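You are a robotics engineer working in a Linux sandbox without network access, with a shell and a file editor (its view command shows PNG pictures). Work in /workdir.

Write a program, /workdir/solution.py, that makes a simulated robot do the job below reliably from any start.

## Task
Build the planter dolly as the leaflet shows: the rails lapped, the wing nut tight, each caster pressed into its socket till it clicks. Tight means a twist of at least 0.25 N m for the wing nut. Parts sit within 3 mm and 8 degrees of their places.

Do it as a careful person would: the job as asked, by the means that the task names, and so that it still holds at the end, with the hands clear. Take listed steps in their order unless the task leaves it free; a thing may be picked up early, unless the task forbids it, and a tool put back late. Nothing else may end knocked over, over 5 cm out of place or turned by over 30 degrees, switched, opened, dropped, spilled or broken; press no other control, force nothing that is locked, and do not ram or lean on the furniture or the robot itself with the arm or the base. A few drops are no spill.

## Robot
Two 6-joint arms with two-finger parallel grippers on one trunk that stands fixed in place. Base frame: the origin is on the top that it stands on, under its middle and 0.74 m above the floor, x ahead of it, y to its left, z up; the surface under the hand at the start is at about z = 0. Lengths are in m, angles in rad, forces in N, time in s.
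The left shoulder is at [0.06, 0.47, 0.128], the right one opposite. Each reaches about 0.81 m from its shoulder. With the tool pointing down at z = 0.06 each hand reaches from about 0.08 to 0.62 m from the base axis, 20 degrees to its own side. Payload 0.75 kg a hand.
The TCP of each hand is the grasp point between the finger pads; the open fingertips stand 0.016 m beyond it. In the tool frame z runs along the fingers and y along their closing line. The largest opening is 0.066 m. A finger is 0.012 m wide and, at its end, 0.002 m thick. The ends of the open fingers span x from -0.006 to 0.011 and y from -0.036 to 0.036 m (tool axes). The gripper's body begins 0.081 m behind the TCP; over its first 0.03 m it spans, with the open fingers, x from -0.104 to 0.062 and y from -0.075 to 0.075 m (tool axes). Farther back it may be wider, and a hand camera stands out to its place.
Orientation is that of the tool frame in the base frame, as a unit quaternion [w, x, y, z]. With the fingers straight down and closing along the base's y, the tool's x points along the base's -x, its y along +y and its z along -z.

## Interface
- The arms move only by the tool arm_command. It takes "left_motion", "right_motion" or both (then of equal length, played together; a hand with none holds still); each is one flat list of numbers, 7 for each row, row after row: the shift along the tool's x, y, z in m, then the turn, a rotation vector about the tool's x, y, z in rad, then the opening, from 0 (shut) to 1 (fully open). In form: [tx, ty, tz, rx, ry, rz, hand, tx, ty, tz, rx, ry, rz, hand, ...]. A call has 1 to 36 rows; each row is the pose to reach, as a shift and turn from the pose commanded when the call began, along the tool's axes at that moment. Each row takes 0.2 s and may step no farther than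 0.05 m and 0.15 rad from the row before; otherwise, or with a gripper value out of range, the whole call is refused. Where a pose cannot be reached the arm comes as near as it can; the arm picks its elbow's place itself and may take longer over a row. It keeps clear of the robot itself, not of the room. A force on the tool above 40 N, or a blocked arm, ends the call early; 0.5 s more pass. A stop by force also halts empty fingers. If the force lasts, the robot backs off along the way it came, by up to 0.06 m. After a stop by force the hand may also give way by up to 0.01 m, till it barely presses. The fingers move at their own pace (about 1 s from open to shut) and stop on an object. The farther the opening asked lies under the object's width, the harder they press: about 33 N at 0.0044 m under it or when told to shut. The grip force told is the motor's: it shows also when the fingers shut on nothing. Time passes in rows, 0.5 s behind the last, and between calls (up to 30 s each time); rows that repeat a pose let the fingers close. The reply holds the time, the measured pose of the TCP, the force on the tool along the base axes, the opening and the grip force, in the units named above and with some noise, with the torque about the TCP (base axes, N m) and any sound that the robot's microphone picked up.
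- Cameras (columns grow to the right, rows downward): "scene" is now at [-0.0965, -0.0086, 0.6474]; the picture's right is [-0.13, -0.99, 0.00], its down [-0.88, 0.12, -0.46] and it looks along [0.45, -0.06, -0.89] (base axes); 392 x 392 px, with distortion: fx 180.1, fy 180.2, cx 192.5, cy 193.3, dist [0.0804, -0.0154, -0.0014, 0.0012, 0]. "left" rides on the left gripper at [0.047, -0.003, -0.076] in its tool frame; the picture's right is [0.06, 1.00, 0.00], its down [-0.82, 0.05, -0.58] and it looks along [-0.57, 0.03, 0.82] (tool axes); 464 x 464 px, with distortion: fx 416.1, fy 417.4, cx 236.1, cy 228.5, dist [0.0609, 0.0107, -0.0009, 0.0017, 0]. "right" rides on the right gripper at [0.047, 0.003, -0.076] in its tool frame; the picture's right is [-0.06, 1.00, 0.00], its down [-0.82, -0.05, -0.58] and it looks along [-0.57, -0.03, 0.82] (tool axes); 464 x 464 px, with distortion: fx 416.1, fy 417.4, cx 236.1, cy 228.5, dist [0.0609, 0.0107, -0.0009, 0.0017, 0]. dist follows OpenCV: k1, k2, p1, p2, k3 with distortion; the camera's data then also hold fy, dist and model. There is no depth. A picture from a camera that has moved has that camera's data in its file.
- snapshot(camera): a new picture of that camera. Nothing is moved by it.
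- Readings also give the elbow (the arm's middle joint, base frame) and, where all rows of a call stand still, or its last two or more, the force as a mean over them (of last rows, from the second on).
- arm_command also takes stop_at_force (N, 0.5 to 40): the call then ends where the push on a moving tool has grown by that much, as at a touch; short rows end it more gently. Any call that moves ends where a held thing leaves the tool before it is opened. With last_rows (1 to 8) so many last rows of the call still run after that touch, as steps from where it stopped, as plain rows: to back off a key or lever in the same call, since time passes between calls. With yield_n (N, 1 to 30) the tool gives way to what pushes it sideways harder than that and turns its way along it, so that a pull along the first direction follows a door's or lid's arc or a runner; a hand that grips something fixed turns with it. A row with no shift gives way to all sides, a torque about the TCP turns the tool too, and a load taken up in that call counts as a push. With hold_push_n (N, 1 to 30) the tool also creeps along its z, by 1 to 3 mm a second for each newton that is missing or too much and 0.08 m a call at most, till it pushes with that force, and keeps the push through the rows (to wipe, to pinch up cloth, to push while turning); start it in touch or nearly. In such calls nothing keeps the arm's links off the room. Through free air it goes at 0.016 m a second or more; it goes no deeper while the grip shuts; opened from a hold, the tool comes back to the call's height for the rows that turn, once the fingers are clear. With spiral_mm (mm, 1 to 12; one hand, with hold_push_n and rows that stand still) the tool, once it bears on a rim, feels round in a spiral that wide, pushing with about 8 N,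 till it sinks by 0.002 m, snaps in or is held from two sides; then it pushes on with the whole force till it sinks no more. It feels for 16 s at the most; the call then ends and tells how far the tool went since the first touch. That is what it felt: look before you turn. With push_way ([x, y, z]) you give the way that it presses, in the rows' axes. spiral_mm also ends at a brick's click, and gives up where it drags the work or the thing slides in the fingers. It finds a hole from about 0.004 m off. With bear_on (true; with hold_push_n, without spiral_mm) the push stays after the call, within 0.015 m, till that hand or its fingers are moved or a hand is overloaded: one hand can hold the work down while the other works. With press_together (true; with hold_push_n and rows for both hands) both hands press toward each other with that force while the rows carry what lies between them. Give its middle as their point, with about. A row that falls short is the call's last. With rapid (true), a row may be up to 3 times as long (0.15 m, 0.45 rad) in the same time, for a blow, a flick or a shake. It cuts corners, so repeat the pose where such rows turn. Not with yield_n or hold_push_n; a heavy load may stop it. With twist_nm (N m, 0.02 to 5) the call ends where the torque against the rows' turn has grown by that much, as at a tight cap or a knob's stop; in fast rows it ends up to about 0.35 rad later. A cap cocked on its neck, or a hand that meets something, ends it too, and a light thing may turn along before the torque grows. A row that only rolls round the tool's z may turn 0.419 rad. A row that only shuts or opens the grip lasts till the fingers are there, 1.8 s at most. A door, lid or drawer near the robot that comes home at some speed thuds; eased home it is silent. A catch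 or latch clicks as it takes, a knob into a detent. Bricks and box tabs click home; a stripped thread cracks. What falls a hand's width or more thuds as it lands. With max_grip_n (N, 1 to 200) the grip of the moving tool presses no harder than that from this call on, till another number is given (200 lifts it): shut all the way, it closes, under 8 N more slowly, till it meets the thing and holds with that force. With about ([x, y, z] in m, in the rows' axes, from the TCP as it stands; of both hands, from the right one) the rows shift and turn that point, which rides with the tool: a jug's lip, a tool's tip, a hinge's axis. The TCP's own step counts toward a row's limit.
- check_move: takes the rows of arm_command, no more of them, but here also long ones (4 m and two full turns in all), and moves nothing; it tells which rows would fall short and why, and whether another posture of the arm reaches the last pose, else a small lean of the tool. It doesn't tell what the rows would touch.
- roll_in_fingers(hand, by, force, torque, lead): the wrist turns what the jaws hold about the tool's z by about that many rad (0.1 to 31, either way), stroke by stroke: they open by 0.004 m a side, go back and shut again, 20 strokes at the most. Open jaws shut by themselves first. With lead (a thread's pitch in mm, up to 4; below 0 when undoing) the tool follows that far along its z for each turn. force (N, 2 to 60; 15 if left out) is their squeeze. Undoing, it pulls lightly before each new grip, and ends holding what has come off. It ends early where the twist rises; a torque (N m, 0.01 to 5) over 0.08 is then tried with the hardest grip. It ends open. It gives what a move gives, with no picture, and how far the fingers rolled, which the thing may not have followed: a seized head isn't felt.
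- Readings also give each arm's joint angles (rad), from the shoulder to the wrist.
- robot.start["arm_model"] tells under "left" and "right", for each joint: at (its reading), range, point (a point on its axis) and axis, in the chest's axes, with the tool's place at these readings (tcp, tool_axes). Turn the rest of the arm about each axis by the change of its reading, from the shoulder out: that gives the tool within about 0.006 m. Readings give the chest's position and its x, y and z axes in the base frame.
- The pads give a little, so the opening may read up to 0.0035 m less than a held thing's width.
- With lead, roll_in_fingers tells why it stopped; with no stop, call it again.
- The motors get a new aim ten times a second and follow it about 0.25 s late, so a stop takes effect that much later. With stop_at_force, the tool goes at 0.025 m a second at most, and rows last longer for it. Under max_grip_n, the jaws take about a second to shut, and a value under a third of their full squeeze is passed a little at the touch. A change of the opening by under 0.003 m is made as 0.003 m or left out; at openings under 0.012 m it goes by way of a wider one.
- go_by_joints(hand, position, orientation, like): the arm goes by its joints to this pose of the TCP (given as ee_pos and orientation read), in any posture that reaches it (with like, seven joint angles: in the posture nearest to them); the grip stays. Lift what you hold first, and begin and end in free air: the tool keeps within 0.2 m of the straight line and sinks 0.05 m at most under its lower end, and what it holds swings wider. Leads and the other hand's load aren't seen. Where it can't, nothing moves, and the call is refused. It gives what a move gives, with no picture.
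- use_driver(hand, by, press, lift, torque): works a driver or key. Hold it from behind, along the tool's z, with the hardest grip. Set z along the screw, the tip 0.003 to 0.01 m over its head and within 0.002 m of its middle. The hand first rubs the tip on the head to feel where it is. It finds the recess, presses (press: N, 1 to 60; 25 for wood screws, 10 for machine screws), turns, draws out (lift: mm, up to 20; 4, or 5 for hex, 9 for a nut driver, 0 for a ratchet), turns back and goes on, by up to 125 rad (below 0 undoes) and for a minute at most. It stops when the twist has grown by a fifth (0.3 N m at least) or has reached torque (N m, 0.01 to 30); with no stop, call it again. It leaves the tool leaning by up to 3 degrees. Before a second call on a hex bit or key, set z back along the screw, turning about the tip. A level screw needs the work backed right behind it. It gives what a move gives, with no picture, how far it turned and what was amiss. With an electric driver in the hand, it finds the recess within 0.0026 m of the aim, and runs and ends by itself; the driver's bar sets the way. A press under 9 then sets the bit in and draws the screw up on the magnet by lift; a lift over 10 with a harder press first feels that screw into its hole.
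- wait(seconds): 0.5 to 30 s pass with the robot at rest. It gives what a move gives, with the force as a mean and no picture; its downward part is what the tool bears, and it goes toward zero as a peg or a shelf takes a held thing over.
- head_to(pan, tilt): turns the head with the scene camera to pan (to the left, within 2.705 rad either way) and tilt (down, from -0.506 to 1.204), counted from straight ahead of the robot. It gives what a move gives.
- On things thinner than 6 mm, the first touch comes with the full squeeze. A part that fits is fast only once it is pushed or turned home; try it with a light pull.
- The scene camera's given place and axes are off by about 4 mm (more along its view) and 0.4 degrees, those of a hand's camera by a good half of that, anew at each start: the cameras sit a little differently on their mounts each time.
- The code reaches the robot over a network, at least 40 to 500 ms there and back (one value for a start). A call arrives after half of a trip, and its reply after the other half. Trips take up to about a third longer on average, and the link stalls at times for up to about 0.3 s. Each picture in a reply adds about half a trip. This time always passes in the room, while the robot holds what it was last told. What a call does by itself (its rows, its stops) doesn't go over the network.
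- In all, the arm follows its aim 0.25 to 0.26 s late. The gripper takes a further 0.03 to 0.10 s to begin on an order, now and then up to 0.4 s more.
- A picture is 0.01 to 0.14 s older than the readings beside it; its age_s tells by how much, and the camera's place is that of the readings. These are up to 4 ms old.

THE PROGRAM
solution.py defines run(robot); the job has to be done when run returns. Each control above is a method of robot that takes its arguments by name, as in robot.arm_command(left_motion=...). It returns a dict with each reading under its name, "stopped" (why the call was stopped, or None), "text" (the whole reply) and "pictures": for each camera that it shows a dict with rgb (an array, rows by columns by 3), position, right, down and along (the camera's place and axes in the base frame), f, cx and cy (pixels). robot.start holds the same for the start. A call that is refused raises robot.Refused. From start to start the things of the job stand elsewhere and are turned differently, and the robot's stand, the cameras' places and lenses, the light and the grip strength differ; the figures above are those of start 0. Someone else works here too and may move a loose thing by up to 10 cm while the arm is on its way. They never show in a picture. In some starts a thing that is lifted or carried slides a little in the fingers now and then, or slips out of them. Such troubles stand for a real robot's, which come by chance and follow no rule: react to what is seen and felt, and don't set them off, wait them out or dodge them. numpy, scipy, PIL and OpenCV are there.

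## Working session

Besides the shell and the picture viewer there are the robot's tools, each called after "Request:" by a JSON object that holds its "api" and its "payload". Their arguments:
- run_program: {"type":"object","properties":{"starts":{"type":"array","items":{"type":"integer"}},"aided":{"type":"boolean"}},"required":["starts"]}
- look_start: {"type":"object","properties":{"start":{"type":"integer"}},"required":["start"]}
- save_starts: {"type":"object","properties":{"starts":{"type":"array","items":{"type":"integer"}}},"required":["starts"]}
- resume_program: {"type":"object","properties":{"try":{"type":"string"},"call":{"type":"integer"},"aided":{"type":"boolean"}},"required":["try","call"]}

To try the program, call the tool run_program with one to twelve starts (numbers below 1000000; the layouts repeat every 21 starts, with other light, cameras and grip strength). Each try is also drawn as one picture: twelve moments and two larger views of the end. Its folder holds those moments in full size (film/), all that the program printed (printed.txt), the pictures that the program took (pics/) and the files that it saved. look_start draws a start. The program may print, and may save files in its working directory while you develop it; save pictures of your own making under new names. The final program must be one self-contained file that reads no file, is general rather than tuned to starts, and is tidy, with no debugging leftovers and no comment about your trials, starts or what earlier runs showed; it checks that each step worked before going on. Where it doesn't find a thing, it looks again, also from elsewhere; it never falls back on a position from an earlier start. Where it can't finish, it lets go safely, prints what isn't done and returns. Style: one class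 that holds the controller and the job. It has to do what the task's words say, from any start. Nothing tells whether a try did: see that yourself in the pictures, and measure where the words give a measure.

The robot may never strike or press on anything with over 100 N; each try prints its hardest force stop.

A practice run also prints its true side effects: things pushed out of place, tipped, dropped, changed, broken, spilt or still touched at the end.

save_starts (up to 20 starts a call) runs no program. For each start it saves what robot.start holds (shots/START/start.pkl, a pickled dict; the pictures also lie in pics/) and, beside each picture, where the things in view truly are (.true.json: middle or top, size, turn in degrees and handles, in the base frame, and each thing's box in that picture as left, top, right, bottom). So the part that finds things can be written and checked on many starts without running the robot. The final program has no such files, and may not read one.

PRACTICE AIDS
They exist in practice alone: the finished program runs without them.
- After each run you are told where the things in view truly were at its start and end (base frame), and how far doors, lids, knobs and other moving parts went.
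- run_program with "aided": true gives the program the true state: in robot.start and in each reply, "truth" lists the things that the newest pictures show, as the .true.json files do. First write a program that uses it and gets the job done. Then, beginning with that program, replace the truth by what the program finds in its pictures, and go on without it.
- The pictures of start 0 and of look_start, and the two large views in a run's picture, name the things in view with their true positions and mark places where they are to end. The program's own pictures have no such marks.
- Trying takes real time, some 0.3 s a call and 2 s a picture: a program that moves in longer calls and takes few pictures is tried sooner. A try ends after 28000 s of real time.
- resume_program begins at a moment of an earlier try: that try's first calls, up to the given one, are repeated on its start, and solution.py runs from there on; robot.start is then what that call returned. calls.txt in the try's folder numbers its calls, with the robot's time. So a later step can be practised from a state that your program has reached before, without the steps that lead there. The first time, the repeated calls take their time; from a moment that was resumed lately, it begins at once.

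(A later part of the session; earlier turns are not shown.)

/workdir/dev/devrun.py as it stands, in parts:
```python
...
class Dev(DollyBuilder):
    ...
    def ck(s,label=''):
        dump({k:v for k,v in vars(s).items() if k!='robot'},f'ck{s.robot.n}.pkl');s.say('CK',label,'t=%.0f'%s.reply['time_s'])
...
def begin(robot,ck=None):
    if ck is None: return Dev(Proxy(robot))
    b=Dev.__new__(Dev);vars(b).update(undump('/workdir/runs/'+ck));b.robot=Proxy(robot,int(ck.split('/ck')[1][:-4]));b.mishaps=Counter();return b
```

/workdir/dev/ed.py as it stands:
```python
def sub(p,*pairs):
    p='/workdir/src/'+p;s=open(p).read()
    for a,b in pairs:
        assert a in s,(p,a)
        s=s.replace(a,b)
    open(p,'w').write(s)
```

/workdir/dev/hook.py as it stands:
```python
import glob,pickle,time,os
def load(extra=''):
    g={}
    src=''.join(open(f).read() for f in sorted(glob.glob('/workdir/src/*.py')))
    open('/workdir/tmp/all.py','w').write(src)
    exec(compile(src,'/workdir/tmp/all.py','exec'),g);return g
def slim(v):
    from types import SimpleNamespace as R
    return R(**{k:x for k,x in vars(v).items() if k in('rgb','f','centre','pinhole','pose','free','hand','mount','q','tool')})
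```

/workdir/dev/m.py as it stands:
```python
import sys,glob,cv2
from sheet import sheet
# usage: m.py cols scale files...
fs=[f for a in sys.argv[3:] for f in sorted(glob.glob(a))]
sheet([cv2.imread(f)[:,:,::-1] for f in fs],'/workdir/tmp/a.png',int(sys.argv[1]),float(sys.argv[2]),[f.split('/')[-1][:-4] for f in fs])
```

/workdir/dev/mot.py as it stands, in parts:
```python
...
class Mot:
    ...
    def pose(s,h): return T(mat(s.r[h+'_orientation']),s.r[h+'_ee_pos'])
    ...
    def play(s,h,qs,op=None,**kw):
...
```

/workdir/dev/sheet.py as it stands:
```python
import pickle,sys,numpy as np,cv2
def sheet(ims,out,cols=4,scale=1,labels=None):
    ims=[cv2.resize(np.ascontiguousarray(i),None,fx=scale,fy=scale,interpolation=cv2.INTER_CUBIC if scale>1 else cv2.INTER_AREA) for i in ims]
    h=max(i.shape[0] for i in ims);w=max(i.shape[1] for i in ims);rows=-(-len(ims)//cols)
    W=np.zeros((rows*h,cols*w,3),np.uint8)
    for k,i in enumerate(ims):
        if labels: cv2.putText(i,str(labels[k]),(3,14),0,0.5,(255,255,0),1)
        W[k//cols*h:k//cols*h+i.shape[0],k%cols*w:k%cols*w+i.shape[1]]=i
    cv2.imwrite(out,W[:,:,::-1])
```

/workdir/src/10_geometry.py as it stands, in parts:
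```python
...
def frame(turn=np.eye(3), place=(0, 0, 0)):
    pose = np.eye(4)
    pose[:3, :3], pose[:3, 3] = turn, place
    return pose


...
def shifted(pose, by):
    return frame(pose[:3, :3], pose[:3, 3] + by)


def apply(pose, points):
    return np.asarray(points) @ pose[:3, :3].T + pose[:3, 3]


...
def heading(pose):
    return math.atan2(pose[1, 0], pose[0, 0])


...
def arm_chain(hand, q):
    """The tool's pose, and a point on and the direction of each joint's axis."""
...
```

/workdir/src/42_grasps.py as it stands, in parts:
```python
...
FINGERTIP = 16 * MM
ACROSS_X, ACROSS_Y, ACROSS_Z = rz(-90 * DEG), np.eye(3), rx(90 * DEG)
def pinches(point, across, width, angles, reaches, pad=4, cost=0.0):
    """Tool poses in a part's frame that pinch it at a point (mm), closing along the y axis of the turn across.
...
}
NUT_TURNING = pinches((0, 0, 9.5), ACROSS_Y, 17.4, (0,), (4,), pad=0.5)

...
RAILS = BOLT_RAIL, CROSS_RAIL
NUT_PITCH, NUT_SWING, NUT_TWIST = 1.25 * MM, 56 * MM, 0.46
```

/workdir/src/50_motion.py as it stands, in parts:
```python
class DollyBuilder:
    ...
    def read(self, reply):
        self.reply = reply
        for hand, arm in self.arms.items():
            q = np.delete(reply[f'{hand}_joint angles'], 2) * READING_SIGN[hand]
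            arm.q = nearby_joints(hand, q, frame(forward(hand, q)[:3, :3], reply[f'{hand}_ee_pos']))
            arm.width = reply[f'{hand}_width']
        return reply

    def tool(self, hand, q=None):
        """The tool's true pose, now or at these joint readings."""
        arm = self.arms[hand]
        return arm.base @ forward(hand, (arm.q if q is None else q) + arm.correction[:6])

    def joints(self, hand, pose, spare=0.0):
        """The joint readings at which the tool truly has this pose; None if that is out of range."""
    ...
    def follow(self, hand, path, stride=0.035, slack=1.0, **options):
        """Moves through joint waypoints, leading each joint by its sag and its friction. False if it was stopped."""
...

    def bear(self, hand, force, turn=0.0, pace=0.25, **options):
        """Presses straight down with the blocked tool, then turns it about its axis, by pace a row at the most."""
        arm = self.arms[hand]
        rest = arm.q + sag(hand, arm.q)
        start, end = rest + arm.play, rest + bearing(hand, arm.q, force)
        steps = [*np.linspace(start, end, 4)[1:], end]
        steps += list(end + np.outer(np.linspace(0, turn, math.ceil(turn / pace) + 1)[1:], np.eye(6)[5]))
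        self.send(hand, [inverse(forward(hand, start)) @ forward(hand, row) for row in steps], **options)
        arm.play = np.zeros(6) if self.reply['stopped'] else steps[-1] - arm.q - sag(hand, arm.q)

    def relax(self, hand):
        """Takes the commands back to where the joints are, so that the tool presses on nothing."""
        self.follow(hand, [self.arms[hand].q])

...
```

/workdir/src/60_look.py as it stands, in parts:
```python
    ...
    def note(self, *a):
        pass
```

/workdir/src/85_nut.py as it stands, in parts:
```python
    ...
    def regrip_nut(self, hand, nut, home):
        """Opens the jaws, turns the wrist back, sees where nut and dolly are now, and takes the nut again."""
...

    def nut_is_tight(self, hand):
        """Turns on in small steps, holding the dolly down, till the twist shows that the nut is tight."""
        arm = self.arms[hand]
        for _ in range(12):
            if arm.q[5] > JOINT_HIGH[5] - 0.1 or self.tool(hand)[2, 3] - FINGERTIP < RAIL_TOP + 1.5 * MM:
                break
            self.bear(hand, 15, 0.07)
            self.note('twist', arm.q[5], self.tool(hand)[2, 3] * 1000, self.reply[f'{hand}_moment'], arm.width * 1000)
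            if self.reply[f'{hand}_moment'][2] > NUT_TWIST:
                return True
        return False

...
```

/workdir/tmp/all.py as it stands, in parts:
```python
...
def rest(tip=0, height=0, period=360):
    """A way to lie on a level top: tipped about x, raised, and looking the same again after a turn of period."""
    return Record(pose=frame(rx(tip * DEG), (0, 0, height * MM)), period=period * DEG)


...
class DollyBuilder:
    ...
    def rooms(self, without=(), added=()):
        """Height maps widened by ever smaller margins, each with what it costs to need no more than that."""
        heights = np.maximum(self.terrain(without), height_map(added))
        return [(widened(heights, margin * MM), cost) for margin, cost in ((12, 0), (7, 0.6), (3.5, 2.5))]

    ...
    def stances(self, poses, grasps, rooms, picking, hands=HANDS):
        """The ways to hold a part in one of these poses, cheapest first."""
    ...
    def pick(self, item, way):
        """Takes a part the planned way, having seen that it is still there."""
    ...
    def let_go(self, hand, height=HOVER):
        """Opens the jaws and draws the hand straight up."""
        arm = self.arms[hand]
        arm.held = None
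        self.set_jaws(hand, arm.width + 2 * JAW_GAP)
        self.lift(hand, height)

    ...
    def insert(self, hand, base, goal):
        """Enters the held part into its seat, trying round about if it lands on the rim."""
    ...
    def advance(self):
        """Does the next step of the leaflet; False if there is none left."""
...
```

```bash
cd /workdir; grep -E "stroke|shut|wing nut" runs/028_start0/printed.txt | cut -c1-150 | head -36; grep -A24 "^#279" runs/028_start0/replies.txt | grep -v left_| cut -c1-300; tail -12 runs/028_start0/calls.txt | cut -c1-200
```

```text
#194 stroke 3.127 [ 218.86 -101.49   48.85] [0.13, 0.05, 0.06] None
#198 sighted wing nut score 0.43/0.30 seen 144 0.991 [[0.  0.  0.2] mm [-0.  -0.   0.6] deg]
#201 shut right [[ 0.2  0.4 -0.6] mm [-0.1 -0.   0.8] deg] 16.000
#202 stroke 3.130 [ 218.25 -102.48   54.16] [-0.02, 0.18, 0.04] None
#206 sighted wing nut score 0.46/0.35 seen 144 0.995 [[-0.1 -0.  -0. ] mm [-0.  -0.  -0.1] deg]
#207 shut right [[-0.1  0.5 -1.1] mm [-0.1 -0.  -0.8] deg] 16.000
#208 stroke 3.135 [ 217.65 -102.38   53.86] [-0.01, 0.08, 0.03] None
#212 sighted wing nut score 0.47/0.32 seen 162 0.993 [[-0.2 -0.1  0.1] mm [-0. -0. -0.] deg]
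#213 shut right [[ 0.7  0.3 -0.5] mm [0.2 0.1 0.2] deg] 16.000
#214 stroke 3.130 [ 216.88 -102.89   52.64] [-0.02, 0.08, 0.01] None
#218 sighted wing nut score 0.45/0.35 seen 143 0.994 [[-0.1 -0.  -0.1] mm [-0.  -0.   0.2] deg]
#219 shut right [[-1.  -0.5 -1.4] mm [ 0.2  0.2 -0.1] deg] 16.400
#220 stroke 3.131 [ 218.98 -103.22   53.42] [-0.04, -0.02, 0.08] None
#224 sighted wing nut score 0.48/0.36 seen 165 0.987 [[0.  0.  0.2] mm [-0.  -0.   0.2] deg]
#226 shut right [[ 0.  -0.4 -0.1] mm [ 0.3 -0.1  0.2] deg] 16.400
#227 stroke 3.134 [ 218.72 -101.93   51.38] [0.05, -0.12, 0.07] None
#231 sighted wing nut score 0.49/0.37 seen 161 0.980 [[-0.   0.1  0.2] mm [-0.  -0.   0.4] deg]
#235 shut right [[-0.1 -0.4  0. ] mm [-0.1  0.   0.3] deg] 16.000
#236 stroke 3.132 [ 218.51 -101.22   50.74] [-0.15, 0.2, 0.01] None
#240 sighted wing nut score 0.47/0.36 seen 160 0.971 [[-0.  -0.  -0.1] mm [-0.  -0.  -0.2] deg]
#242 shut right [[-0.2 -0.5 -0.4] mm [ 0.1  0.4 -0.5] deg] 16.000
#243 stroke 3.128 [ 219.03 -101.04   50.72] [-0.18, 0.21, 0.04] None
#247 sighted wing nut score 0.48/0.36 seen 164 0.975 [[ 0.1 -0.1  0. ] mm [-0.  -0.   0.5] deg]
#249 shut right [[ 0.1 -0.6 -0.9] mm [-0.1  0.3  0.2] deg] 16.000
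#250 stroke 3.129 [ 219.12 -101.33   50.54] [-0.16, 0.13, 0.09] None
#254 sighted wing nut score 0.48/0.36 seen 165 0.969 [[ 0.1 -0.  -0. ] mm [ 0.  -0.   0.3] deg]
#256 shut right [[0.2 0.  0.5] mm [0.1 0.1 0.3] deg] 16.000
#257 stroke 3.124 [ 218.79 -101.31   48.25] [-0.01, 0.14, 0.02] None
#261 sighted wing nut score 0.45/0.33 seen 143 0.972 [[ 0.1 -0.1 -0.2] mm [-0.   0.  -0.2] deg]
#262 shut right [[ 0.7 -0.1 -1.3] mm [ 0.2  0.3 -0.4] deg] 16.000
#263 stroke 3.132 [ 217.33 -101.22   48.35] [0.04, 0.09, 0.05] None
#267 sighted wing nut score 0.48/0.36 seen 162 0.991 [[ 0.2 -0.1  0. ] mm [-0.   0.   1.3] deg]
#270 shut right [[-0.5  1.   0.4] mm [0.1 0.1 1.2] deg] 16.400
#271 stroke 3.126 [ 217.3  -103.42   44.89] [0.18, 0.03, 0.05] None
#275 sighted wing nut score 0.44/0.37 seen 142 0.994 [[ 0.1 -0.1  0.1] mm [-0. -0.  2.] deg]
#278 shut right [[-0.  -0.6  0.5] mm [ 0.2 -0.1  0.8] deg] 16.000
#279 arm_command [31] {'twist_nm': 0.3}
time_s: 547.0
right_ee_pos: [0.2138, -0.0949, 0.0425]
right_orientation: [0.005, 0.251, 0.968, 0.01]
right_contact_force: [-0.1, -2.5, 21.5]
right_moment: [0.6, 0.19, 0.81]
right_width: 0.0172
right_grip_force: 33.0
right_joint angles: [1.185, 0.295, 0.0, 1.819, -0.009, 1.005, 1.696]
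right_elbow: [0.114, -0.3361, 0.398]
right joints allow a turn about the tool's z of: [1.222, -4.712]
chest position: [0.0, -0.0001, 0.1281]
chest axes: [[1.0, 0.0, 0.0002], [0.0, 1.0, -0.0001], [-0.0002, 0.0001, 1.0]]
head pan, tilt: [-0.134, 1.094]
#280 arm_command [2] {}
time_s: 548.0
272 527.8 s arm_command
273 529.0 s arm_command
274 534.7 s arm_command
275 534.9 s snapshot
276 536.1 s arm_command
277 537.1 s arm_command
278 538.5 s arm_command
279 547.0 s arm_command
280 548.0 s arm_command
281 549.4 s arm_command
282 555.0 s arm_command
283 555.1 s snapshot
```

```bash
cd /workdir; grep -il "crack" runs/028_start0/replies.txt; python3 - <<'E'
import sys;sys.path.insert(0,'dev')
from ed import sub
s=open('src/85_nut.py').read()
a=s.index('    def nut_is_tight')
s=s[:a]+'''    def stroke(self, hand, nut):
        """Turns the nut as far as the wrist goes, in short steps near the rail; True once the twist shows it tight.

        The hand bears down meanwhile, so that the dolly does not turn along.
        """
        arm, twists = self.arms[hand], [0.0]
        while arm.q[5] < STROKE_END - 0.05 and self.tool(hand)[2, 3] - FINGERTIP > RAIL_TOP + 1.5 * MM:
            begun, biting = arm.q[5], twists[-1] > 0.2
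            free_run = (nut.pose[2, 3] - RAIL_TOP - 1.3 * MM) / NUT_PITCH * 2 * math.pi
            self.bear(hand, 15 if biting else 7, min(0.07 if biting else max(free_run, 0.2), STROKE_END - begun))
            nut.pose[2, 3] = max(nut.pose[2, 3] - NUT_PITCH * (arm.q[5] - begun) / (2 * math.pi), RAIL_TOP)
            twists.append(self.reply[f'{hand}_moment'][2])
            self.note('stroke', arm.q[5], self.tool(hand)[:3, 3] * 1000, nut.pose[2, 3] * 1000, twists[-1], arm.width * 1000)
            if min(twists[-2:]) > NUT_TWIST:
                return True
        return False

    def tighten(self, nut):
        """Runs the nut down the bolt by half turns, and tightens it."""
        hand = next((hand for hand, arm in self.arms.items() if arm.held), None)
        if hand is None:
            ways = self.stances([nut.pose], NUT_TURNING, self.rooms([nut]), True)
            if not ways:
                raise RuntimeError('there is no room to turn the wing nut')
            hand = ways[0].hand
            self.pick(nut, ways[0])
        home = nut.pose[:3, 3].copy()
        for _ in range(24):
            if self.stroke(hand, nut):
                break
            self.regrip_nut(hand, nut, home)
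        else:
            raise RuntimeError('the wing nut does not get tight')
        nut.pose = frame(rz(heading(self.tool(hand) @ self.arms[hand].grip)), nut.pose[:3, 3])
        self.relax(hand)
        self.let_go(hand)
        if nut.pose[2, 3] > RAIL_TOP + 2.5 * MM:
            raise RuntimeError('the wing nut is stuck above the rail')

'''
open('src/85_nut.py','w').write(s)
sub('42_grasps.py',("NUT_PITCH, NUT_SWING, NUT_TWIST = 1.25 * MM, 56 * MM, 0.46","NUT_PITCH, NUT_SWING, NUT_TWIST, STROKE_END = 1.25 * MM, 56 * MM, 0.42, 2.6"))
sub('50_motion.py',('''turn=0.0, pace=0.25, **options):
        """Presses straight down with the blocked tool, then turns it about its axis, by pace a row at the most."""''','''turn=0.0):
        """Presses straight down with the blocked tool, and then turns it about its axis."""'''),
('''        steps = [*np.linspace(start, end, 4)[1:], end]
        steps += list(end + np.outer(np.linspace(0, turn, math.ceil(turn / pace) + 1)[1:], np.eye(6)[5]))
''','''        start[5] = end[5] = rest[5] + arm.play[5] if turn else rest[5]
        steps = [*np.linspace(start, end, math.ceil(np.abs(end - start).max() / 0.01) + 1)[1:]]
        steps += [*np.linspace(end, end + np.eye(6)[5] * turn, math.ceil(turn / 0.3) + 2)[1:]]
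'''),("for row in steps], **options)\n        arm.play = np.zeros(6) if","for row in steps])\n        arm.play = np.zeros(6) if"))
sub('50_motion.py',("        start[5] = end[5] = rest[5] + arm.play[5] if turn else rest[5]\n","        end[5] = start[5]\n"))
E
```

```text
(no output)
```

Request:
{"api": "resume_program", "payload": {"try": "runs/021_start0", "call": 193, "aided": true}}

```text
start 0: the program ran to its end; ended at 593 s after 143 calls; force stops 0; side effects: none; picture: runs/029_start0/film.png
truly, at the start (base frame, m): bolt rail middle [0.341, -0.106, 0.02], turned 89.0 degrees; cross rail middle [0.108, 0.145, 0.013], turned -89.0 degrees; caster socket middle [0.491, 0.0, 0.016], turned -178.0 degrees; caster socket middle [0.212, 0.246, 0.016], turned 173.0 degrees; caster socket middle [0.377, 0.341, 0.016], turned -5.0 degrees; caster socket middle [0.29, 0.005, 0.016], turned -105.0 degrees; wing nut middle [0.145, -0.063, 0.009], turned 42.0 degrees; stem caster middle [0.445, -0.238, 0.013], turned 138.0 degrees; stem caster middle [0.255, -0.09, 0.013], turned -168.0 degrees; stem caster middle [0.402, -0.243, 0.013], turned -20.0 degrees; stem caster middle [0.401, -0.59, 0.013], turned 159.0 degrees; socket block middle [0.28, 0.125, 0.013], turned -90.0 degrees; caster block middle [0.337, -0.4, 0.018], turned -67.0 degrees; caster block middle [0.215, -0.415, 0.018], turned -90.0 degrees; leaflet middle [0.648, -0.276, 0.133], turned -85.0 degrees
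truly, at the end (base frame, m): bolt rail middle [0.226, -0.099, 0.02], turned 108.0 degrees; cross rail middle [0.226, -0.099, 0.013], turned -161.0 degrees; caster socket middle [0.491, 0.0, 0.016], turned -178.0 degrees; caster socket middle [0.212, 0.246, 0.016], turned 173.0 degrees; caster socket middle [0.377, 0.341, 0.016], turned -5.0 degrees; caster socket middle [0.29, 0.005, 0.016], turned -105.0 degrees; wing nut middle [0.226, -0.099, 0.038], turned -58.0 degrees; stem caster middle [0.445, -0.238, 0.013], turned 138.0 degrees; stem caster middle [0.406, 0.155, 0.013], turned 150.0 degrees; stem caster middle [0.402, -0.243, 0.013], turned -20.0 degrees; stem caster middle [0.401, -0.59, 0.013], turned 159.0 degrees; socket block middle [0.28, 0.125, 0.013], turned -90.0 degrees; caster block middle [0.215, -0.415, 0.018], turned -90.0 degrees; caster block middle [0.337, -0.4, 0.018], turned -67.0 degrees
648 [ 221.66 -104.35   46.72] 26.214 0.040 16.400
#291 stroke 1.845 [ 221.45 -104.65   46.62] 26.175 0.110 16.400
#292 stroke 2.041 [ 221.23 -105.14   46.54] 26.136 0.090 16.400
#293 stroke 2.244 [ 220.94 -105.34   46.54] 26.096 0.110 16.400
#294 stroke 2.442 [ 220.52 -105.63   46.55] 26.056 0.080 16.400
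#295 stroke 2.601 [ 220.22 -105.72   46.47] 26.025 0.100 16.400
#299 sighted lapped rails score 0.60/0.49 seen 359 0.995 [[ 0.9 -0.2 -0. ] mm [ 0.  -0.   0.1] deg]
#299 sighted wing nut score 0.38/0.31 seen 158 0.981 [[ 0.1 -0.  -0. ] mm [-0. -0. -0.] deg]
#300 settle [-1.13 -0.66  1.4 ]
#301 settle [ 0.39 -0.3  -0.39]
#302 shut right [[ 0.6 -1.6  0.7] mm [0.2 0.1 0.5] deg] 16.400
#303 stroke -0.355 [ 221.77 -102.94   46.74] 26.000 0.070 16.400
#304 stroke -0.149 [ 221.86 -102.94   46.66] 26.000 0.010 16.400
#305 stroke 0.046 [ 221.96 -103.04   46.56] 26.000 0.050 16.400
#306 stroke 0.250 [ 222.06 -103.04   46.57] 26.000 0.070 16.400
#307 stroke 0.447 [ 222.16 -103.04   46.47] 26.000 0.070 16.400
#308 stroke 0.653 [ 222.15 -103.14   46.47] 26.000 0.050 16.400
#309 stroke 0.848 [ 222.15 -103.24   46.47] 26.000 0.050 16.400
#310 stroke 1.044 [ 221.74 -103.12   46.38] 26.000 0.100 16.400
#311 stroke 1.243 [ 221.74 -103.22   46.08] 26.000 0.110 16.400
#312 stroke 1.443 [ 221.72 -103.21   45.8 ] 26.000 0.070 16.400
#313 stroke 1.653 [ 221.52 -103.31   45.6 ] 26.000 0.130 16.400
#314 stroke 1.848 [ 221.12 -103.1    45.6 ] 26.000 0.130 16.400
#315 stroke 2.038 [ 221.02 -103.2    45.3 ] 26.000 0.310 16.400
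#316 stroke 2.118 [ 221.04 -103.31   43.8 ] 26.000 0.120 16.800
#317 stroke 2.314 [ 220.94 -103.52   42.9 ] 26.000 0.200 16.800
#321 sighted lapped rails score 0.51/0.38 seen 350 0.982 [[1.2 1.1 0.2] mm [0.  0.  0.2] deg]
#321 sighted wing nut score 0.24/0.20 seen 162 0.987 [[-0.2 -0.2  0.6] mm [0.  0.  2.8] deg]
#322 settle [-0.74  0.97  2.07]
#323 settle [1.41 0.16 0.88]
#324 settle [ 0.92 -0.24 -0.12]
#325 shut right [[1.4 0.2 1.5] mm [-0.1 -0.1  0.1] deg] 16.800
#326 stroke -0.648 [ 220.75 -103.52   45.47] 26.000 0.090 16.400
#327 stroke -0.468 [ 220.59 -103.25   45.36] 26.000 0.410 16.400
#328 stroke -0.398 [ 220.43 -103.08   45.15] 26.000 0.440 16.400
#329 stroke -0.330 [ 220.77 -103.12   44.84] 26.000 0.500 16.800
#336 CK  t=593
[('bolt rail', [0.226, -0.099, 0.02], 108.0), ('cross rail', [0.226, -0.099, 0.013], -161.0), ('wing nut', [0.226, -0.099, 0.038], -58.0)]
[ 220.71 -102.72    0.14] 108.07670977524981
[ 221.06 -102.92    0.07] -161.73815538166122
```

```bash
cd /workdir; python3 - <<'E'
import sys;sys.path.insert(0,'dev')
from ed import sub
sub('42_grasps.py',("pinches((0, 0, 9.5), ACROSS_Y, 17.4","pinches((0, 0, 10.5), ACROSS_Y, 17.4"),("56 * MM, 0.42, 2.6","56 * MM, 0.4, 2.6"))
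sub('85_nut.py',("def stroke(self, hand, nut):","def stroke(self, hand, nut, readings):"),
("        The hand bears down meanwhile, so that the dolly does not turn along.\n","        The hand bears down meanwhile, so that the dolly does not turn along. The readings so far tell the\n        wrist's own friction.\n"),
("begun, biting = arm.q[5], twists[-1] > 0.2","begun, biting = arm.q[5], twists[-1] > 0.13"),
("self.bear(hand, 15 if biting","self.bear(hand, 13 if biting"),
("            twists.append(self.reply[f'{hand}_moment'][2])\n","            readings.append(self.reply[f'{hand}_moment'][2])\n            twists.append(readings[-1] - np.clip(np.median(readings), 0.05, 0.25))\n"),
("if min(twists[-2:]) > NUT_TWIST:","if min(twists[-2:]) > NUT_TWIST or min(twists[-5:]) > 0.75 * NUT_TWIST:"),
("        home = nut.pose[:3, 3].copy()\n","        home, readings = nut.pose[:3, 3].copy(), [0.08] * 9\n"),("self.stroke(hand, nut):","self.stroke(hand, nut, readings):"))
E
cat > solution.py <<'E'
import sys; sys.path.insert(0,'/workdir/dev')
from devrun import *
def run(robot):
    b=begin(robot,'029_start0/ck336.pkl')
    for k in range(4):
        b.advance();b.ck()
E
```

```text
(no output)
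```

Request:
{"api": "resume_program", "payload": {"try": "runs/029_start0", "call": 336, "aided": true}}

```text
start 0: the program ran to its end; ended at 749 s after 122 calls; force stops 0; side effects: none; picture: runs/030_start0/film.png
truly, at the start (base frame, m): bolt rail middle [0.341, -0.106, 0.02], turned 89.0 degrees; cross rail middle [0.108, 0.145, 0.013], turned -89.0 degrees; caster socket middle [0.491, 0.0, 0.016], turned -178.0 degrees; caster socket middle [0.212, 0.246, 0.016], turned 173.0 degrees; caster socket middle [0.377, 0.341, 0.016], turned -5.0 degrees; caster socket middle [0.29, 0.005, 0.016], turned -105.0 degrees; wing nut middle [0.145, -0.063, 0.009], turned 42.0 degrees; stem caster middle [0.445, -0.238, 0.013], turned 138.0 degrees; stem caster middle [0.255, -0.09, 0.013], turned -168.0 degrees; stem caster middle [0.402, -0.243, 0.013], turned -20.0 degrees; stem caster middle [0.401, -0.59, 0.013], turned 159.0 degrees; socket block middle [0.28, 0.125, 0.013], turned -90.0 degrees; caster block middle [0.337, -0.4, 0.018], turned -67.0 degrees; caster block middle [0.215, -0.415, 0.018], turned -90.0 degrees; leaflet middle [0.648, -0.276, 0.133], turned -85.0 degrees
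truly, at the end (base frame, m): bolt rail middle [0.225, -0.099, 0.02], turned 108.0 degrees; cross rail middle [0.226, -0.099, 0.013], turned -161.0 degrees; caster socket middle [0.186, 0.021, 0.023], turned 142.0 degrees; caster socket middle [0.212, 0.246, 0.016], turned 173.0 degrees; caster socket middle [0.344, -0.059, 0.023], turned -116.0 degrees; wing nut middle [0.225, -0.099, 0.038], turned -58.0 degrees; stem caster middle [0.445, -0.238, 0.013], turned 138.0 degrees; stem caster middle [0.402, -0.243, 0.013], turned -20.0 degrees; stem caster middle [0.401, -0.59, 0.013], turned 159.0 degrees; socket block middle [0.28, 0.125, 0.013], turned -90.0 degrees; caster block middle [0.215, -0.415, 0.018], turned -90.0 degrees; caster block middle [0.337, -0.4, 0.018], turned -67.0 degrees
 [ 0.12  0.33 -0.72]
#386 feed [ 0.14  1.16 11.57] [-2.8 -4.7  1. ]
#387 feed [-0.9  -0.53  5.46] [-3.1 -4.8  1.8]
#388 feed [-0.7  -0.25  2.77] [-4.5 -6.2  1.3]
#389 feed [0.52 0.82 0.88] [-6.2 -8.5  2.2]
#390 feed [0.61 1.01 0.79] [ 3.2  6.9 13.3]
#391 feed [0.57 0.72 0.77] [ 0.2 -0.1  8. ]
#393 press 8 [-1.   -1.09  0.65] [ 2.1  3.4 13.9] False None
#394 press 8 [-0.96 -1.12  0.65] [ 2.8  5.8 15.1] False None
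#395 CK  t=662
#397 sighted socket score 0.51/0.38 seen 103 0.970 [[-0.1 -0.2 -0. ] mm [ 0. -0.  0.] deg]
#400 settle [ 1.63  0.35 -0.21]
#401 settle [-1.19 -0.57 -2.54]
#402 settle [-1.63 -1.34 -2.9 ]
#403 settle [-0.24 -0.4   0.45]
#404 shut right [[-0.2 -0.4 -0.8] mm [ 0.2  0.3 -0.1] deg] 22.000
#406 held socket score 0.44/0.37 seen 110 [[-0.9 -0.5  1.7] mm [ 0.1  0.7 -0.1] deg]
#409 settle [-0.44 -0.61 -0.35]
#409 down right [[-0.7  0.1 -0.4] mm [-0.1  0.2 -0.3] deg]
#413 sighted socket score 0.62/0.55 seen 90 0.975 [[-0.6  0.9 -0.1] mm [-0.  -0.  -0.1] deg]
#415 settle [ 0.04 -0.32 -1.67]
#417 settle [ 0.56 -0.69 -0.22]
#418 settle [-1.22  0.05 -1.52]
#419 settle [-0.41 -1.35 -1.64]
#420 settle [ 0.63 -0.63 -1.46]
#421 shut right [[-0.7  0.3 -0.2] mm [ 0.1 -0.1  0. ] deg] 22.400
#423 held socket score 0.47/0.40 seen 105 [[-0.1 -0.5  1.2] mm [-0.2 -0.3 -0. ] deg]
#423 sighted bolt rail score 0.65/0.55 seen 124 0.988 [[-1.5 -0.4  0. ] mm [ 0.  -0.  -0.5] deg]
#426 settle [-0.75  0.61 -2.88]
#427 settle [-0.05  0.37 -1.13]
#428 settle [-0.47 -1.46 -1.16]
#429 settle [-0.33 -0.95 -1.48]
#430 settle [0.59 1.2  1.36]
#431 settle [0.49 1.   0.86]
#432 feed [ 0.05 -0.51  1.43] [-1.  -3.8  2.1]
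#433 feed [ 0.32 -0.53 -0.24] [ -2.8 -10.1  -0.7]
#434 feed [ 0.47 -0.   -4.39] [ -3.6 -11.7  -0.3]
#435 feed [ 0.27  0.04 -6.88] [-1.6  1.2  3.2]
#436 feed [  0.03  -0.06 -10.58] [-1.1  1.4  3.4]
#437 feed [  0.43   0.11 -13.17] [-0.6  1.7  3.2]
#438 feed [  0.46  -0.13 -16.68] [0.3 1.4 5. ]
#439 feed [  0.55  -0.21 -19.86] [-0.5  1.1  2.7]
#442 CK  t=720
#446 settle [-0.97  1.47  0.2 ]
#447 settle [ 0.04  1.53 -1.61]
#448 settle [ 0.8   0.94 -0.96]
#449 feed [ 0.76 -0.88 10.71] [-2.5 10.5 -0.5]
#450 feed [ 0.74 -0.85  8.18] [-0.3  1.4  1.5]
#451 feed [ 0.5  -0.18  4.41] [-1.1  2.4  2. ]
#452 feed [ 1.03 -0.01  1.51] [-1.5  4.1  2.4]
#453 feed [ 0.79 -0.16  1.26] [-0.9  9.2  2.9]
#454 feed [ 0.77 -0.23  1.26] [-1.1  5.8  5.6]
#456 press 8 [-0.1   1.08  1.19] [ 1.  -0.4 12.5] False None
#457 press 8 [-0.2   1.08  1.19] [ 0.5  0.3 12.2] False None
#458 CK  t=749
```

```bash
cd /workdir; head -50 runs/030_start0/printed.txt | cut -c1-120; python3 dev/m.py 3 0.5 'runs/030_start0/v*.jpg'
```

```text
#338 sighted socket score 0.70/0.66 seen 91 0.978 [[-0.3 -0.7  0.1] mm [ 0. -0. -0.] deg]
#340 settle [ 0.59 -0.52 -3.31]
#341 settle [-1.4   0.09 -3.21]
#343 settle [1.02 0.9  2.95]
#344 settle [ 0.78 -1.35 -1.21]
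#345 settle [1.33 1.2  1.73]
#346 settle [-0.58 -1.12 -1.77]
#347 shut right [[1.4 0.9 2.3] mm [-0.   0.7 -0. ] deg] 22.800
#349 held socket score 0.56/0.52 seen 105 [[-0.2 -0.5  1.4] mm [ 0.4 -0.5  0. ] deg]
#349 sighted cross rail score 0.76/0.73 seen 111 0.989 [[-0.2  0.3  0. ] mm [-0.  -0.   0.1] deg]
#352 settle [-0.95 -1.64 -1.88]
#353 settle [0.59 0.89 0.07]
#354 settle [ 0.6   0.89 -0.13]
#355 settle [-0.23 -0.65 -1.48]
#356 settle [0.99 0.79 0.17]
#357 settle [ 0.88 -0.01  0.07]
#358 feed [ 0.6  -1.28 -0.62] [-5.7 -7.9 -0.9]
#359 feed [ 0.61 -1.72 -1.79] [-4.8 -7.6  1.5]
#360 feed [ 0.77 -1.26 -1.91] [-6.3 -9.8  6.3]
#363 held socket score 0.55/0.50 seen 105 [[-0.  -0.   0.1] mm [ 0.1  0.  -0. ] deg]
#363 sighted cross rail score 0.75/0.72 seen 116 0.990 [[-0.1  0.   0. ] mm [ 0.  0. -0.] deg]
#366 settle [ 0.1  -1.13 -0.87]
#367 settle [ 0.15 -1.39 -0.05]
#368 settle [ 0.8  -0.44 -0.57]
#369 settle [ 1.07  0.85 -0.31]
#370 settle [ 0.97  0.95 -0.21]
#371 settle [-0.49 -1.05 -2.24]
#372 feed [-0.14  0.84 -0.25] [-5.  -9.7 -0.9]
#373 feed [-0.49  0.57 -2.41] [-2.8 -3.4  3. ]
#374 feed [-0.    1.02 -5.59] [ 0.4 -0.1  3.5]
#375 feed [ 0.25  1.56 -9.29] [ 0.  -0.7  3.8]
#376 feed [  0.26   1.55 -12.88] [0.1 1.5 2.2]
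#377 feed [  0.21   1.69 -17.4 ] [0.3 1.4 3.3]
#378 feed [  0.15   1.6  -19.57] [0.2 0.  3.9]
#381 CK  t=644
#384 settle [-0.38 -1.71 -1.99]
#385 settle [ 0.12  0.33 -0.72]
#386 feed [ 0.14  1.16 11.57] [-2.8 -4.7  1. ]
#387 feed [-0.9  -0.53  5.46] [-3.1 -4.8  1.8]
#388 feed [-0.7  -0.25  2.77] [-4.5 -6.2  1.3]
#389 feed [0.52 0.82 0.88] [-6.2 -8.5  2.2]
#390 feed [0.61 1.01 0.79] [ 3.2  6.9 13.3]
#391 feed [0.57 0.72 0.77] [ 0.2 -0.1  8. ]
#393 press 8 [-1.   -1.09  0.65] [ 2.1  3.4 13.9] False None
#394 press 8 [-0.96 -1.12  0.65] [ 2.8  5.8 15.1] False None
#395 CK  t=662
#397 sighted socket score 0.51/0.38 seen 103 0.970 [[-0.1 -0.2 -0. ] mm [ 0. -0.  0.] deg]
#400 settle [ 1.63  0.35 -0.21]
#401 settle [-1.19 -0.57 -2.54]
#402 settle [-1.63 -1.34 -2.9 ]
```

View /workdir/tmp/a.png

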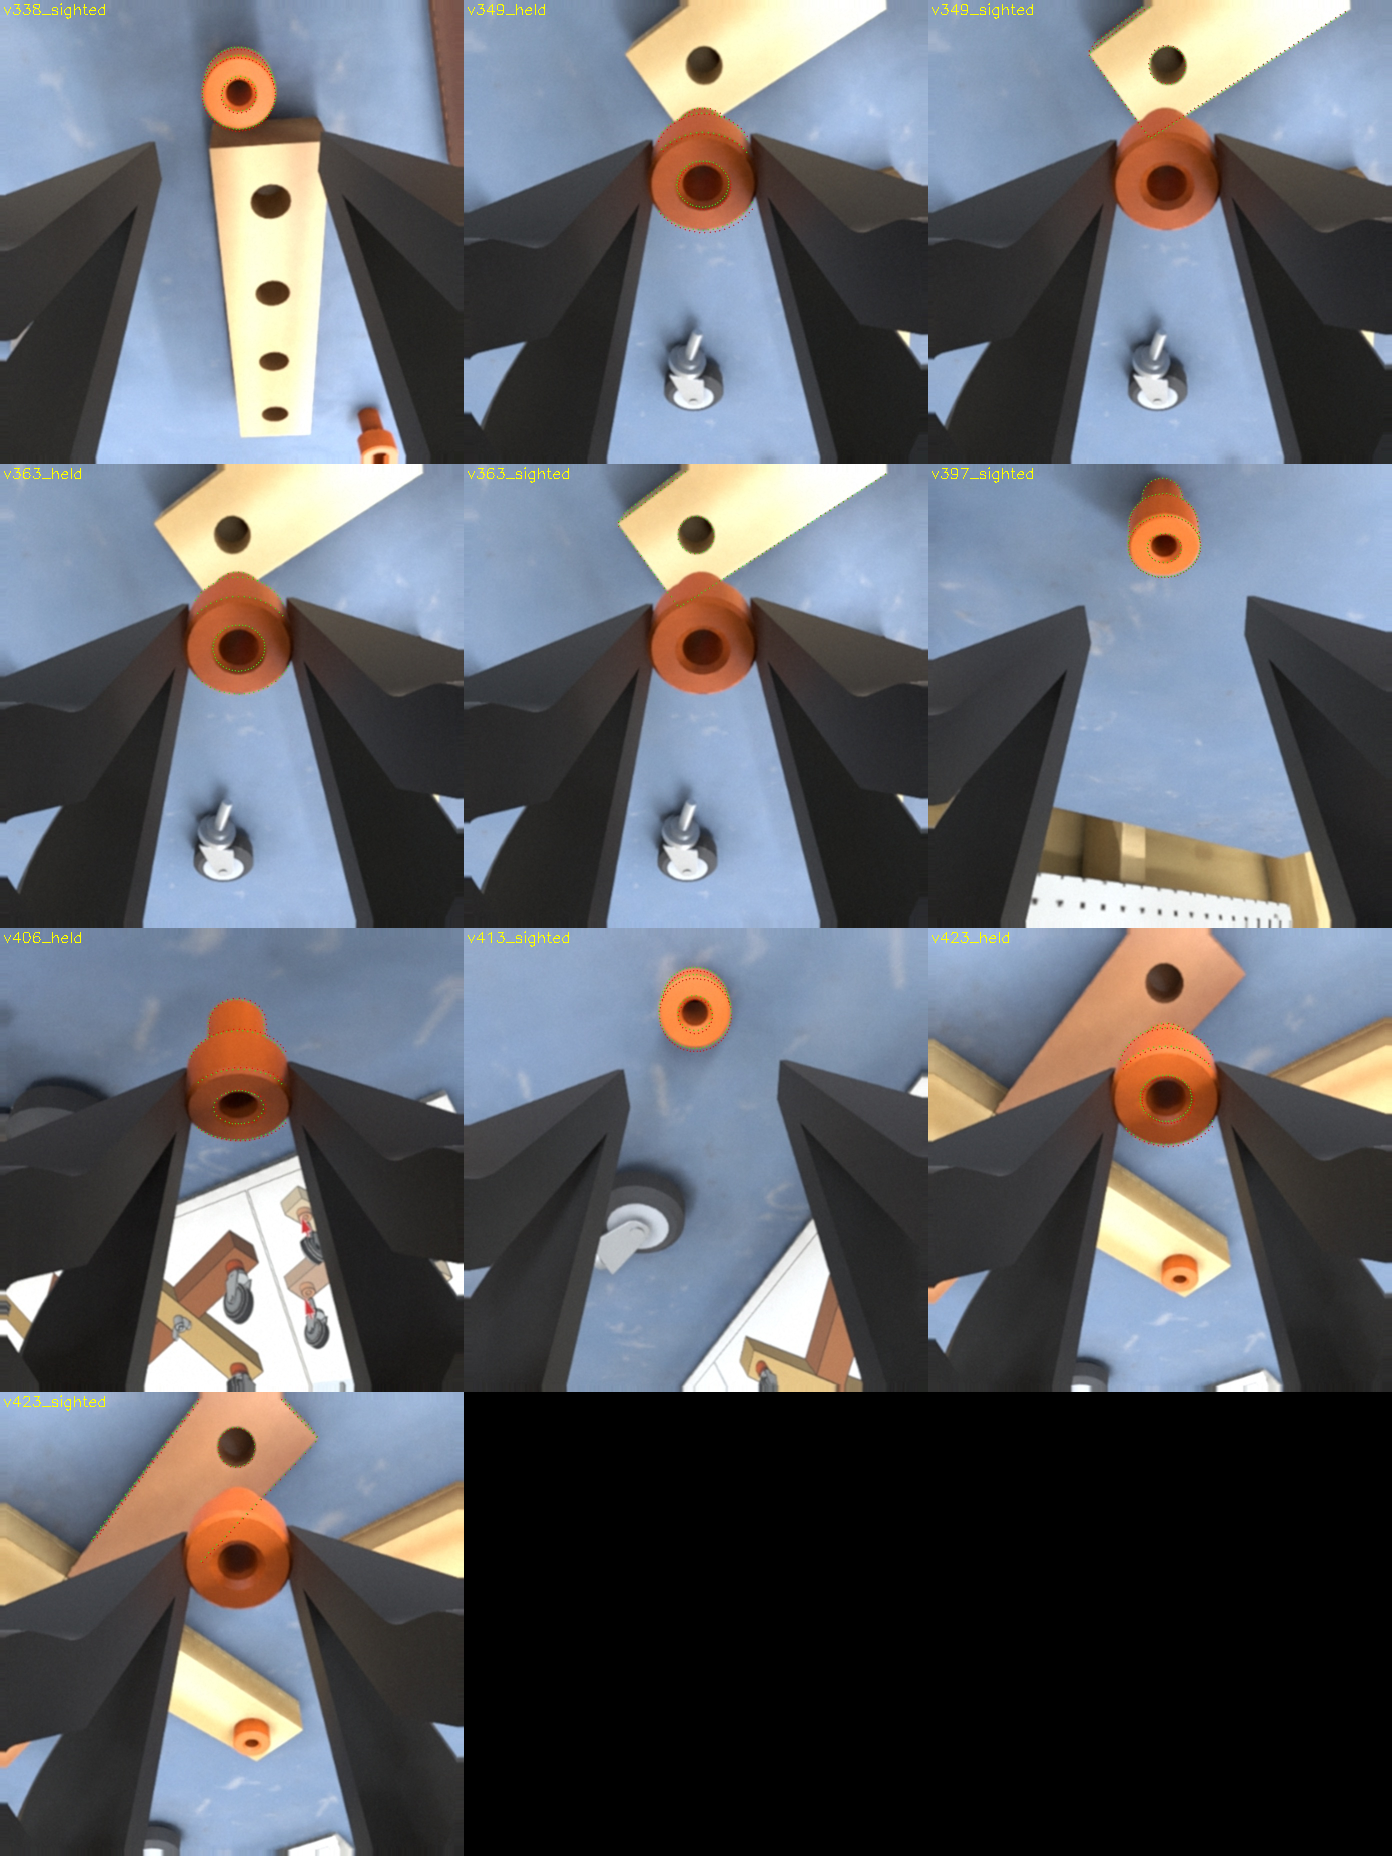

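```bash
cd /workdir; cat > dev/c8.py <<'E'
import re,sys,numpy as np
t=open(sys.argv[1]).read();lo,hi=int(sys.argv[2]),int(sys.argv[3]);prev=None
np.set_printoptions(precision=1,suppress=True,linewidth=200)
for m in re.finditer(r'#(\d+) arm_command (\[.*?\]).*?time_s: ([\d.]+).*?right_ee_pos: (\[.*?\]).*?right_contact_force: (\[.*?\]).*?right_moment: (\[.*?\]).*?right_joint angles: (\[.*?\])',t,re.S):
    n=int(m[1]);q=np.delete(eval(m[7]),2)*1000;p=np.array(eval(m[4]))*1000
    if lo<=n<=hi and prev is not None: print(n,m[2],m[3],'dq',q-prev[0],'dp',p-prev[1],m[5],m[6])
    prev=q,p
E
python3 dev/c8.py runs/030_start0/replies.txt 343 372
```

```text
343 [2] 604.2 dq [ -4.   5. -12.  -1.   2.   0.] dp [3.  1.4 0.3] [-5.3, -11.3, -1.2] [0.17, -0.04, -0.02]
344 [2] 605.2 dq [ 0.  7.  2. -4.  3.  2.] dp [-0.2 -2.1 -4.3] [-3.7, -9.8, -0.1] [0.13, -0.12, 0.06]
345 [2] 606.2 dq [  0.   2. -14.   0.   7.   1.] dp [0.5 2.5 3. ] [-3.7, -6.0, -1.2] [0.16, -0.08, 0.01]
346 [2] 607.2 dq [ 4.  0. 12. -3. -3.  4.] dp [-1.9 -2.2 -3.6] [3.6, 6.4, 1.2] [-0.15, 0.12, 0.01]
347 [1] 608.4 dq [ 0.  0.  2.  0.  0. -4.] dp [-0.3 -0.4 -0.5] [2.2, 7.0, 2.3] [-0.1, 0.1, 0.01]
348 [7] 610.6 dq [-157. -183.  -21.   -2.  202.   49.] dp [ 58.1 -64.2 101.6] [7.4, 10.3, 0.6] [0.14, -0.13, 0.0]
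350 [6] 612.7 dq [  -2.   28.  119.    7. -140.   -5.] dp [ -0.9  -0.9 -49.7] [0.2, 1.2, 2.6] [-0.1, 0.13, 0.02]
351 [2] 613.7 dq [  0.  17.  17.   0. -27.  -7.] dp [ -0.2  -0.1 -13.5] [0.1, 1.0, 3.0] [-0.11, 0.12, -0.01]
352 [2] 614.7 dq [ 0. 14.  0.  0.  0.  0.] dp [-0.2 -0.6 -7.3] [-5.4, -9.3, -0.7] [-0.16, 0.11, 0.0]
353 [1] 615.5 dq [  0.   7. -10.   0.  -2.  -2.] dp [ 1.4  2.4 -0.5] [-6.4, -8.6, -0.4] [0.04, 0.02, -0.03]
354 [2] 616.5 dq [ 0.  0. -2.  0.  2.  0.] dp [ 0.   0.  -0.2] [5.5, 9.4, 0.4] [-0.12, 0.12, -0.03]
355 [1] 617.3 dq [ 0.  0.  7.  0. -2.  0.] dp [-0.7 -1.4 -1.4] [5.7, 9.8, 0.4] [-0.14, 0.13, -0.03]
356 [2] 618.3 dq [ 0.  0. -5.  0.  0. -2.] dp [1.1 1.3 1.7] [4.5, 7.8, -1.9] [-0.15, 0.13, 0.0]
357 [2] 619.3 dq [-2. -2.  0.  0.  2. -1.] dp [-0.1 -0.8 -0.1] [6.3, 9.9, -1.3] [0.07, 0.0, -0.01]
358 [3] 620.5 dq [ 0.  9.  1. -2.  1.  0.] dp [-0.1 -0.9 -4.3] [-5.7, -7.9, -0.9] [0.04, -0.14, 0.02]
359 [2] 621.5 dq [ 2.  4. -1. -2.  0. -2.] dp [ 0.  -0.3 -1.2] [-4.8, -7.6, 1.5] [-0.05, 0.09, -0.02]
360 [3] 622.7 dq [ 0.  0. -2.  0.  0. -4.] dp [ 0.1  0.4 -0.1] [-6.3, -9.8, 6.3] [-0.15, -0.01, -0.02]
361 [1] 623.5 dq [  2.   8. -14.   2.  14.   0.] dp [-0.8  1.2 -0.1] [-5.4, -9.8, -1.9] [0.17, -0.13, 0.01]
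362 [4] 625.0 dq [   2.  -75. -126.    0.  178.   20.] dp [-1.1 -0.6 75.7] [1.3, 0.1, -4.1] [0.12, -0.15, 0.0]
364 [6] 627.1 dq [   3.   23.  108.   -2. -143.   -4.] dp [ -0.7   2.5 -43.5] [0.1, 1.2, 3.1] [-0.16, 0.1, 0.0]
365 [2] 628.1 dq [ -3.  12.  53.   2. -64.   2.] dp [  0.2  -2.  -21.7] [0.5, 2.4, 2.8] [-0.16, 0.01, 0.01]
366 [2] 629.2 dq [-4.  7.  0.  0.  1. -2.] dp [ 1.3 -1.6 -3.1] [-6.6, -8.0, -1.5] [0.05, -0.06, -0.01]
367 [2] 630.2 dq [ 0.  4. -2.  0.  0.  2.] dp [ 0.1 -0.2 -1.7] [-3.7, -7.7, 0.4] [-0.18, 0.08, 0.05]
368 [1] 631.0 dq [ 0.  1. -3.  0.  0.  0.] dp [ 0.6  0.9 -0.5] [-5.6, -9.7, -0.4] [-0.03, -0.04, 0.04]
369 [2] 632.0 dq [ 0.  0.  0.  2. -5. -5.] dp [0.2 1.1 0.3] [3.1, 2.6, -0.4] [-0.12, 0.04, 0.0]
370 [1] 632.8 dq [0. 0. 0. 0. 0. 0.] dp [-0.1  0.1  0.1] [3.1, 4.5, -1.5] [-0.03, -0.06, -0.02]
371 [1] 633.6 dq [0. 0. 7. 0. 0. 0.] dp [-1.3 -1.8 -2.1] [6.8, 10.3, -1.3] [-0.16, 0.04, 0.0]
372 [3] 634.8 dq [ 0.  6. -4.  3. -3.  0.] dp [ 0.4  1.8 -1.5] [-5.0, -9.7, -0.9] [0.1, -0.03, 0.0]
```

```bash
cd /workdir; cat > solution.py <<'E'
import sys; sys.path.insert(0,'/workdir/dev')
from devrun import *
def nudge(b,hand,point,target,J,**o):
    q=b.arms[hand].q.copy();_,points,axes=arm_chain(hand,q)
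    for _ in range(2):
        place=apply(b.tool(hand,q),point);q[J]+=np.linalg.solve(np.cross(axes[J],place-points[J]).T,target-place)
    b.follow(hand,[q],**o);return (apply(b.tool(hand),point)-target)*1000
def run(robot):
    b=begin(robot,'030_start0/ck458.pkl');hand='right';rng=np.random.default_rng(1);tip=np.array([0,0,0.035])
    for lean in (0,45):
      for name,J in (('123',[0,1,2]),('245',[1,3,4]),('125',[0,1,4])):
        E=[]
        for k in range(7):
            pose=frame(rz(0.6)@ry(-lean*DEG)@TOOL_DOWN@rz(rng.uniform(-1,1)*(lean==0)),(0.33+rng.uniform(-.03,.03),-0.2+rng.uniform(-.03,.03),0.13))
            b.follow(hand,[b.joints(hand,shifted(pose,UP*0.02)),b.joints(hand,shifted(pose,UP*0.003))])
            t=apply(pose,tip);e=[(apply(b.tool(hand),tip)-t)*1000]
            for i in range(3): e.append(nudge(b,hand,tip,t,J,slack=1 if i==0 else 0.85))
            for i in (1,2): e.append(nudge(b,hand,tip,t-UP*0.0035*i,J,stride=0.002))
            E.append(e)
        E=np.array(E);print(lean,name,'lateral rms',np.sqrt((E[...,:2]**2).sum(2).mean(0)),'z rms',np.sqrt((E[...,2]**2).mean(0)))
E
```

```text
(no output)
```

Request:
{"api": "resume_program", "payload": {"try": "runs/030_start0", "call": 458, "aided": true}}

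```text
start 0: the program crashed; ended at 916 s after 126 calls; force stops 0; side effects: none; picture: runs/031_start0/film.png
truly, at the start (base frame, m): bolt rail middle [0.341, -0.106, 0.02], turned 89.0 degrees; cross rail middle [0.108, 0.145, 0.013], turned -89.0 degrees; caster socket middle [0.491, 0.0, 0.016], turned -178.0 degrees; caster socket middle [0.212, 0.246, 0.016], turned 173.0 degrees; caster socket middle [0.377, 0.341, 0.016], turned -5.0 degrees; caster socket middle [0.29, 0.005, 0.016], turned -105.0 degrees; wing nut middle [0.145, -0.063, 0.009], turned 42.0 degrees; stem caster middle [0.445, -0.238, 0.013], turned 138.0 degrees; stem caster middle [0.255, -0.09, 0.013], turned -168.0 degrees; stem caster middle [0.402, -0.243, 0.013], turned -20.0 degrees; stem caster middle [0.401, -0.59, 0.013], turned 159.0 degrees; socket block middle [0.28, 0.125, 0.013], turned -90.0 degrees; caster block middle [0.337, -0.4, 0.018], turned -67.0 degrees; caster block middle [0.215, -0.415, 0.018], turned -90.0 degrees; leaflet middle [0.648, -0.276, 0.133], turned -85.0 degrees
truly, at the end (base frame, m): bolt rail middle [0.225, -0.099, 0.02], turned 108.0 degrees; cross rail middle [0.226, -0.099, 0.013], turned -161.0 degrees; caster socket middle [0.186, 0.021, 0.023], turned 142.0 degrees; caster socket middle [0.212, 0.246, 0.016], turned 173.0 degrees; caster socket middle [0.344, -0.059, 0.023], turned -116.0 degrees; wing nut middle [0.225, -0.099, 0.038], turned -58.0 degrees; stem caster middle [0.406, 0.155, 0.013], turned 150.0 degrees; stem caster middle [0.402, -0.243, 0.013], turned -20.0 degrees; stem caster middle [0.401, -0.59, 0.013], turned 159.0 degrees; socket block middle [0.28, 0.125, 0.013], turned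 -90.0 degrees; caster block middle [0.337, -0.4, 0.018], turned -67.0 degrees; caster block middle [0.215, -0.415, 0.018], turned -90.0 degrees; leaflet middle [0.648, -0.276, 0.133], turned -85.0 degrees
0 123 lateral rms [2.09 0.93 1.07 1.23 1.17 0.77] z rms [3.63 1.25 1.28 0.87 1.09 0.86]
0 245 lateral rms [2.23 1.4  1.07 1.13 0.77 1.29] z rms [4.42 1.23 0.96 0.79 3.26 1.13]
0 125 lateral rms [1.59 1.19 1.23 1.56 1.05 1.2 ] z rms [4.26 1.2  1.35 1.02 0.98 1.43]
Traceback (most recent call last):
  File "solution.py", line 15, in run
    b.follow(hand,[b.joints(hand,shifted(pose,UP*0.02)),b.joints(hand,shifted(pose,UP*0.003))])
    ~~~~~~~~^^^^^^^^^^^^^^^^^^^^^^^^^^^^^^^^^^^^^^^^^^^^^^^^^^^^^^^^^^^^^^^^^^^^^^^^^^^^^^^^^^^
  File "/workdir/tmp/all.py", line 929, in follow
    ahead = np.where(np.abs(goal - q) > 0.001, JOINT_PLAY * np.sign(goal - q), play if steps else 0)
                            ~~~~~^~~
TypeError: unsupported operand type(s) for -: 'NoneType' and 'float'
```

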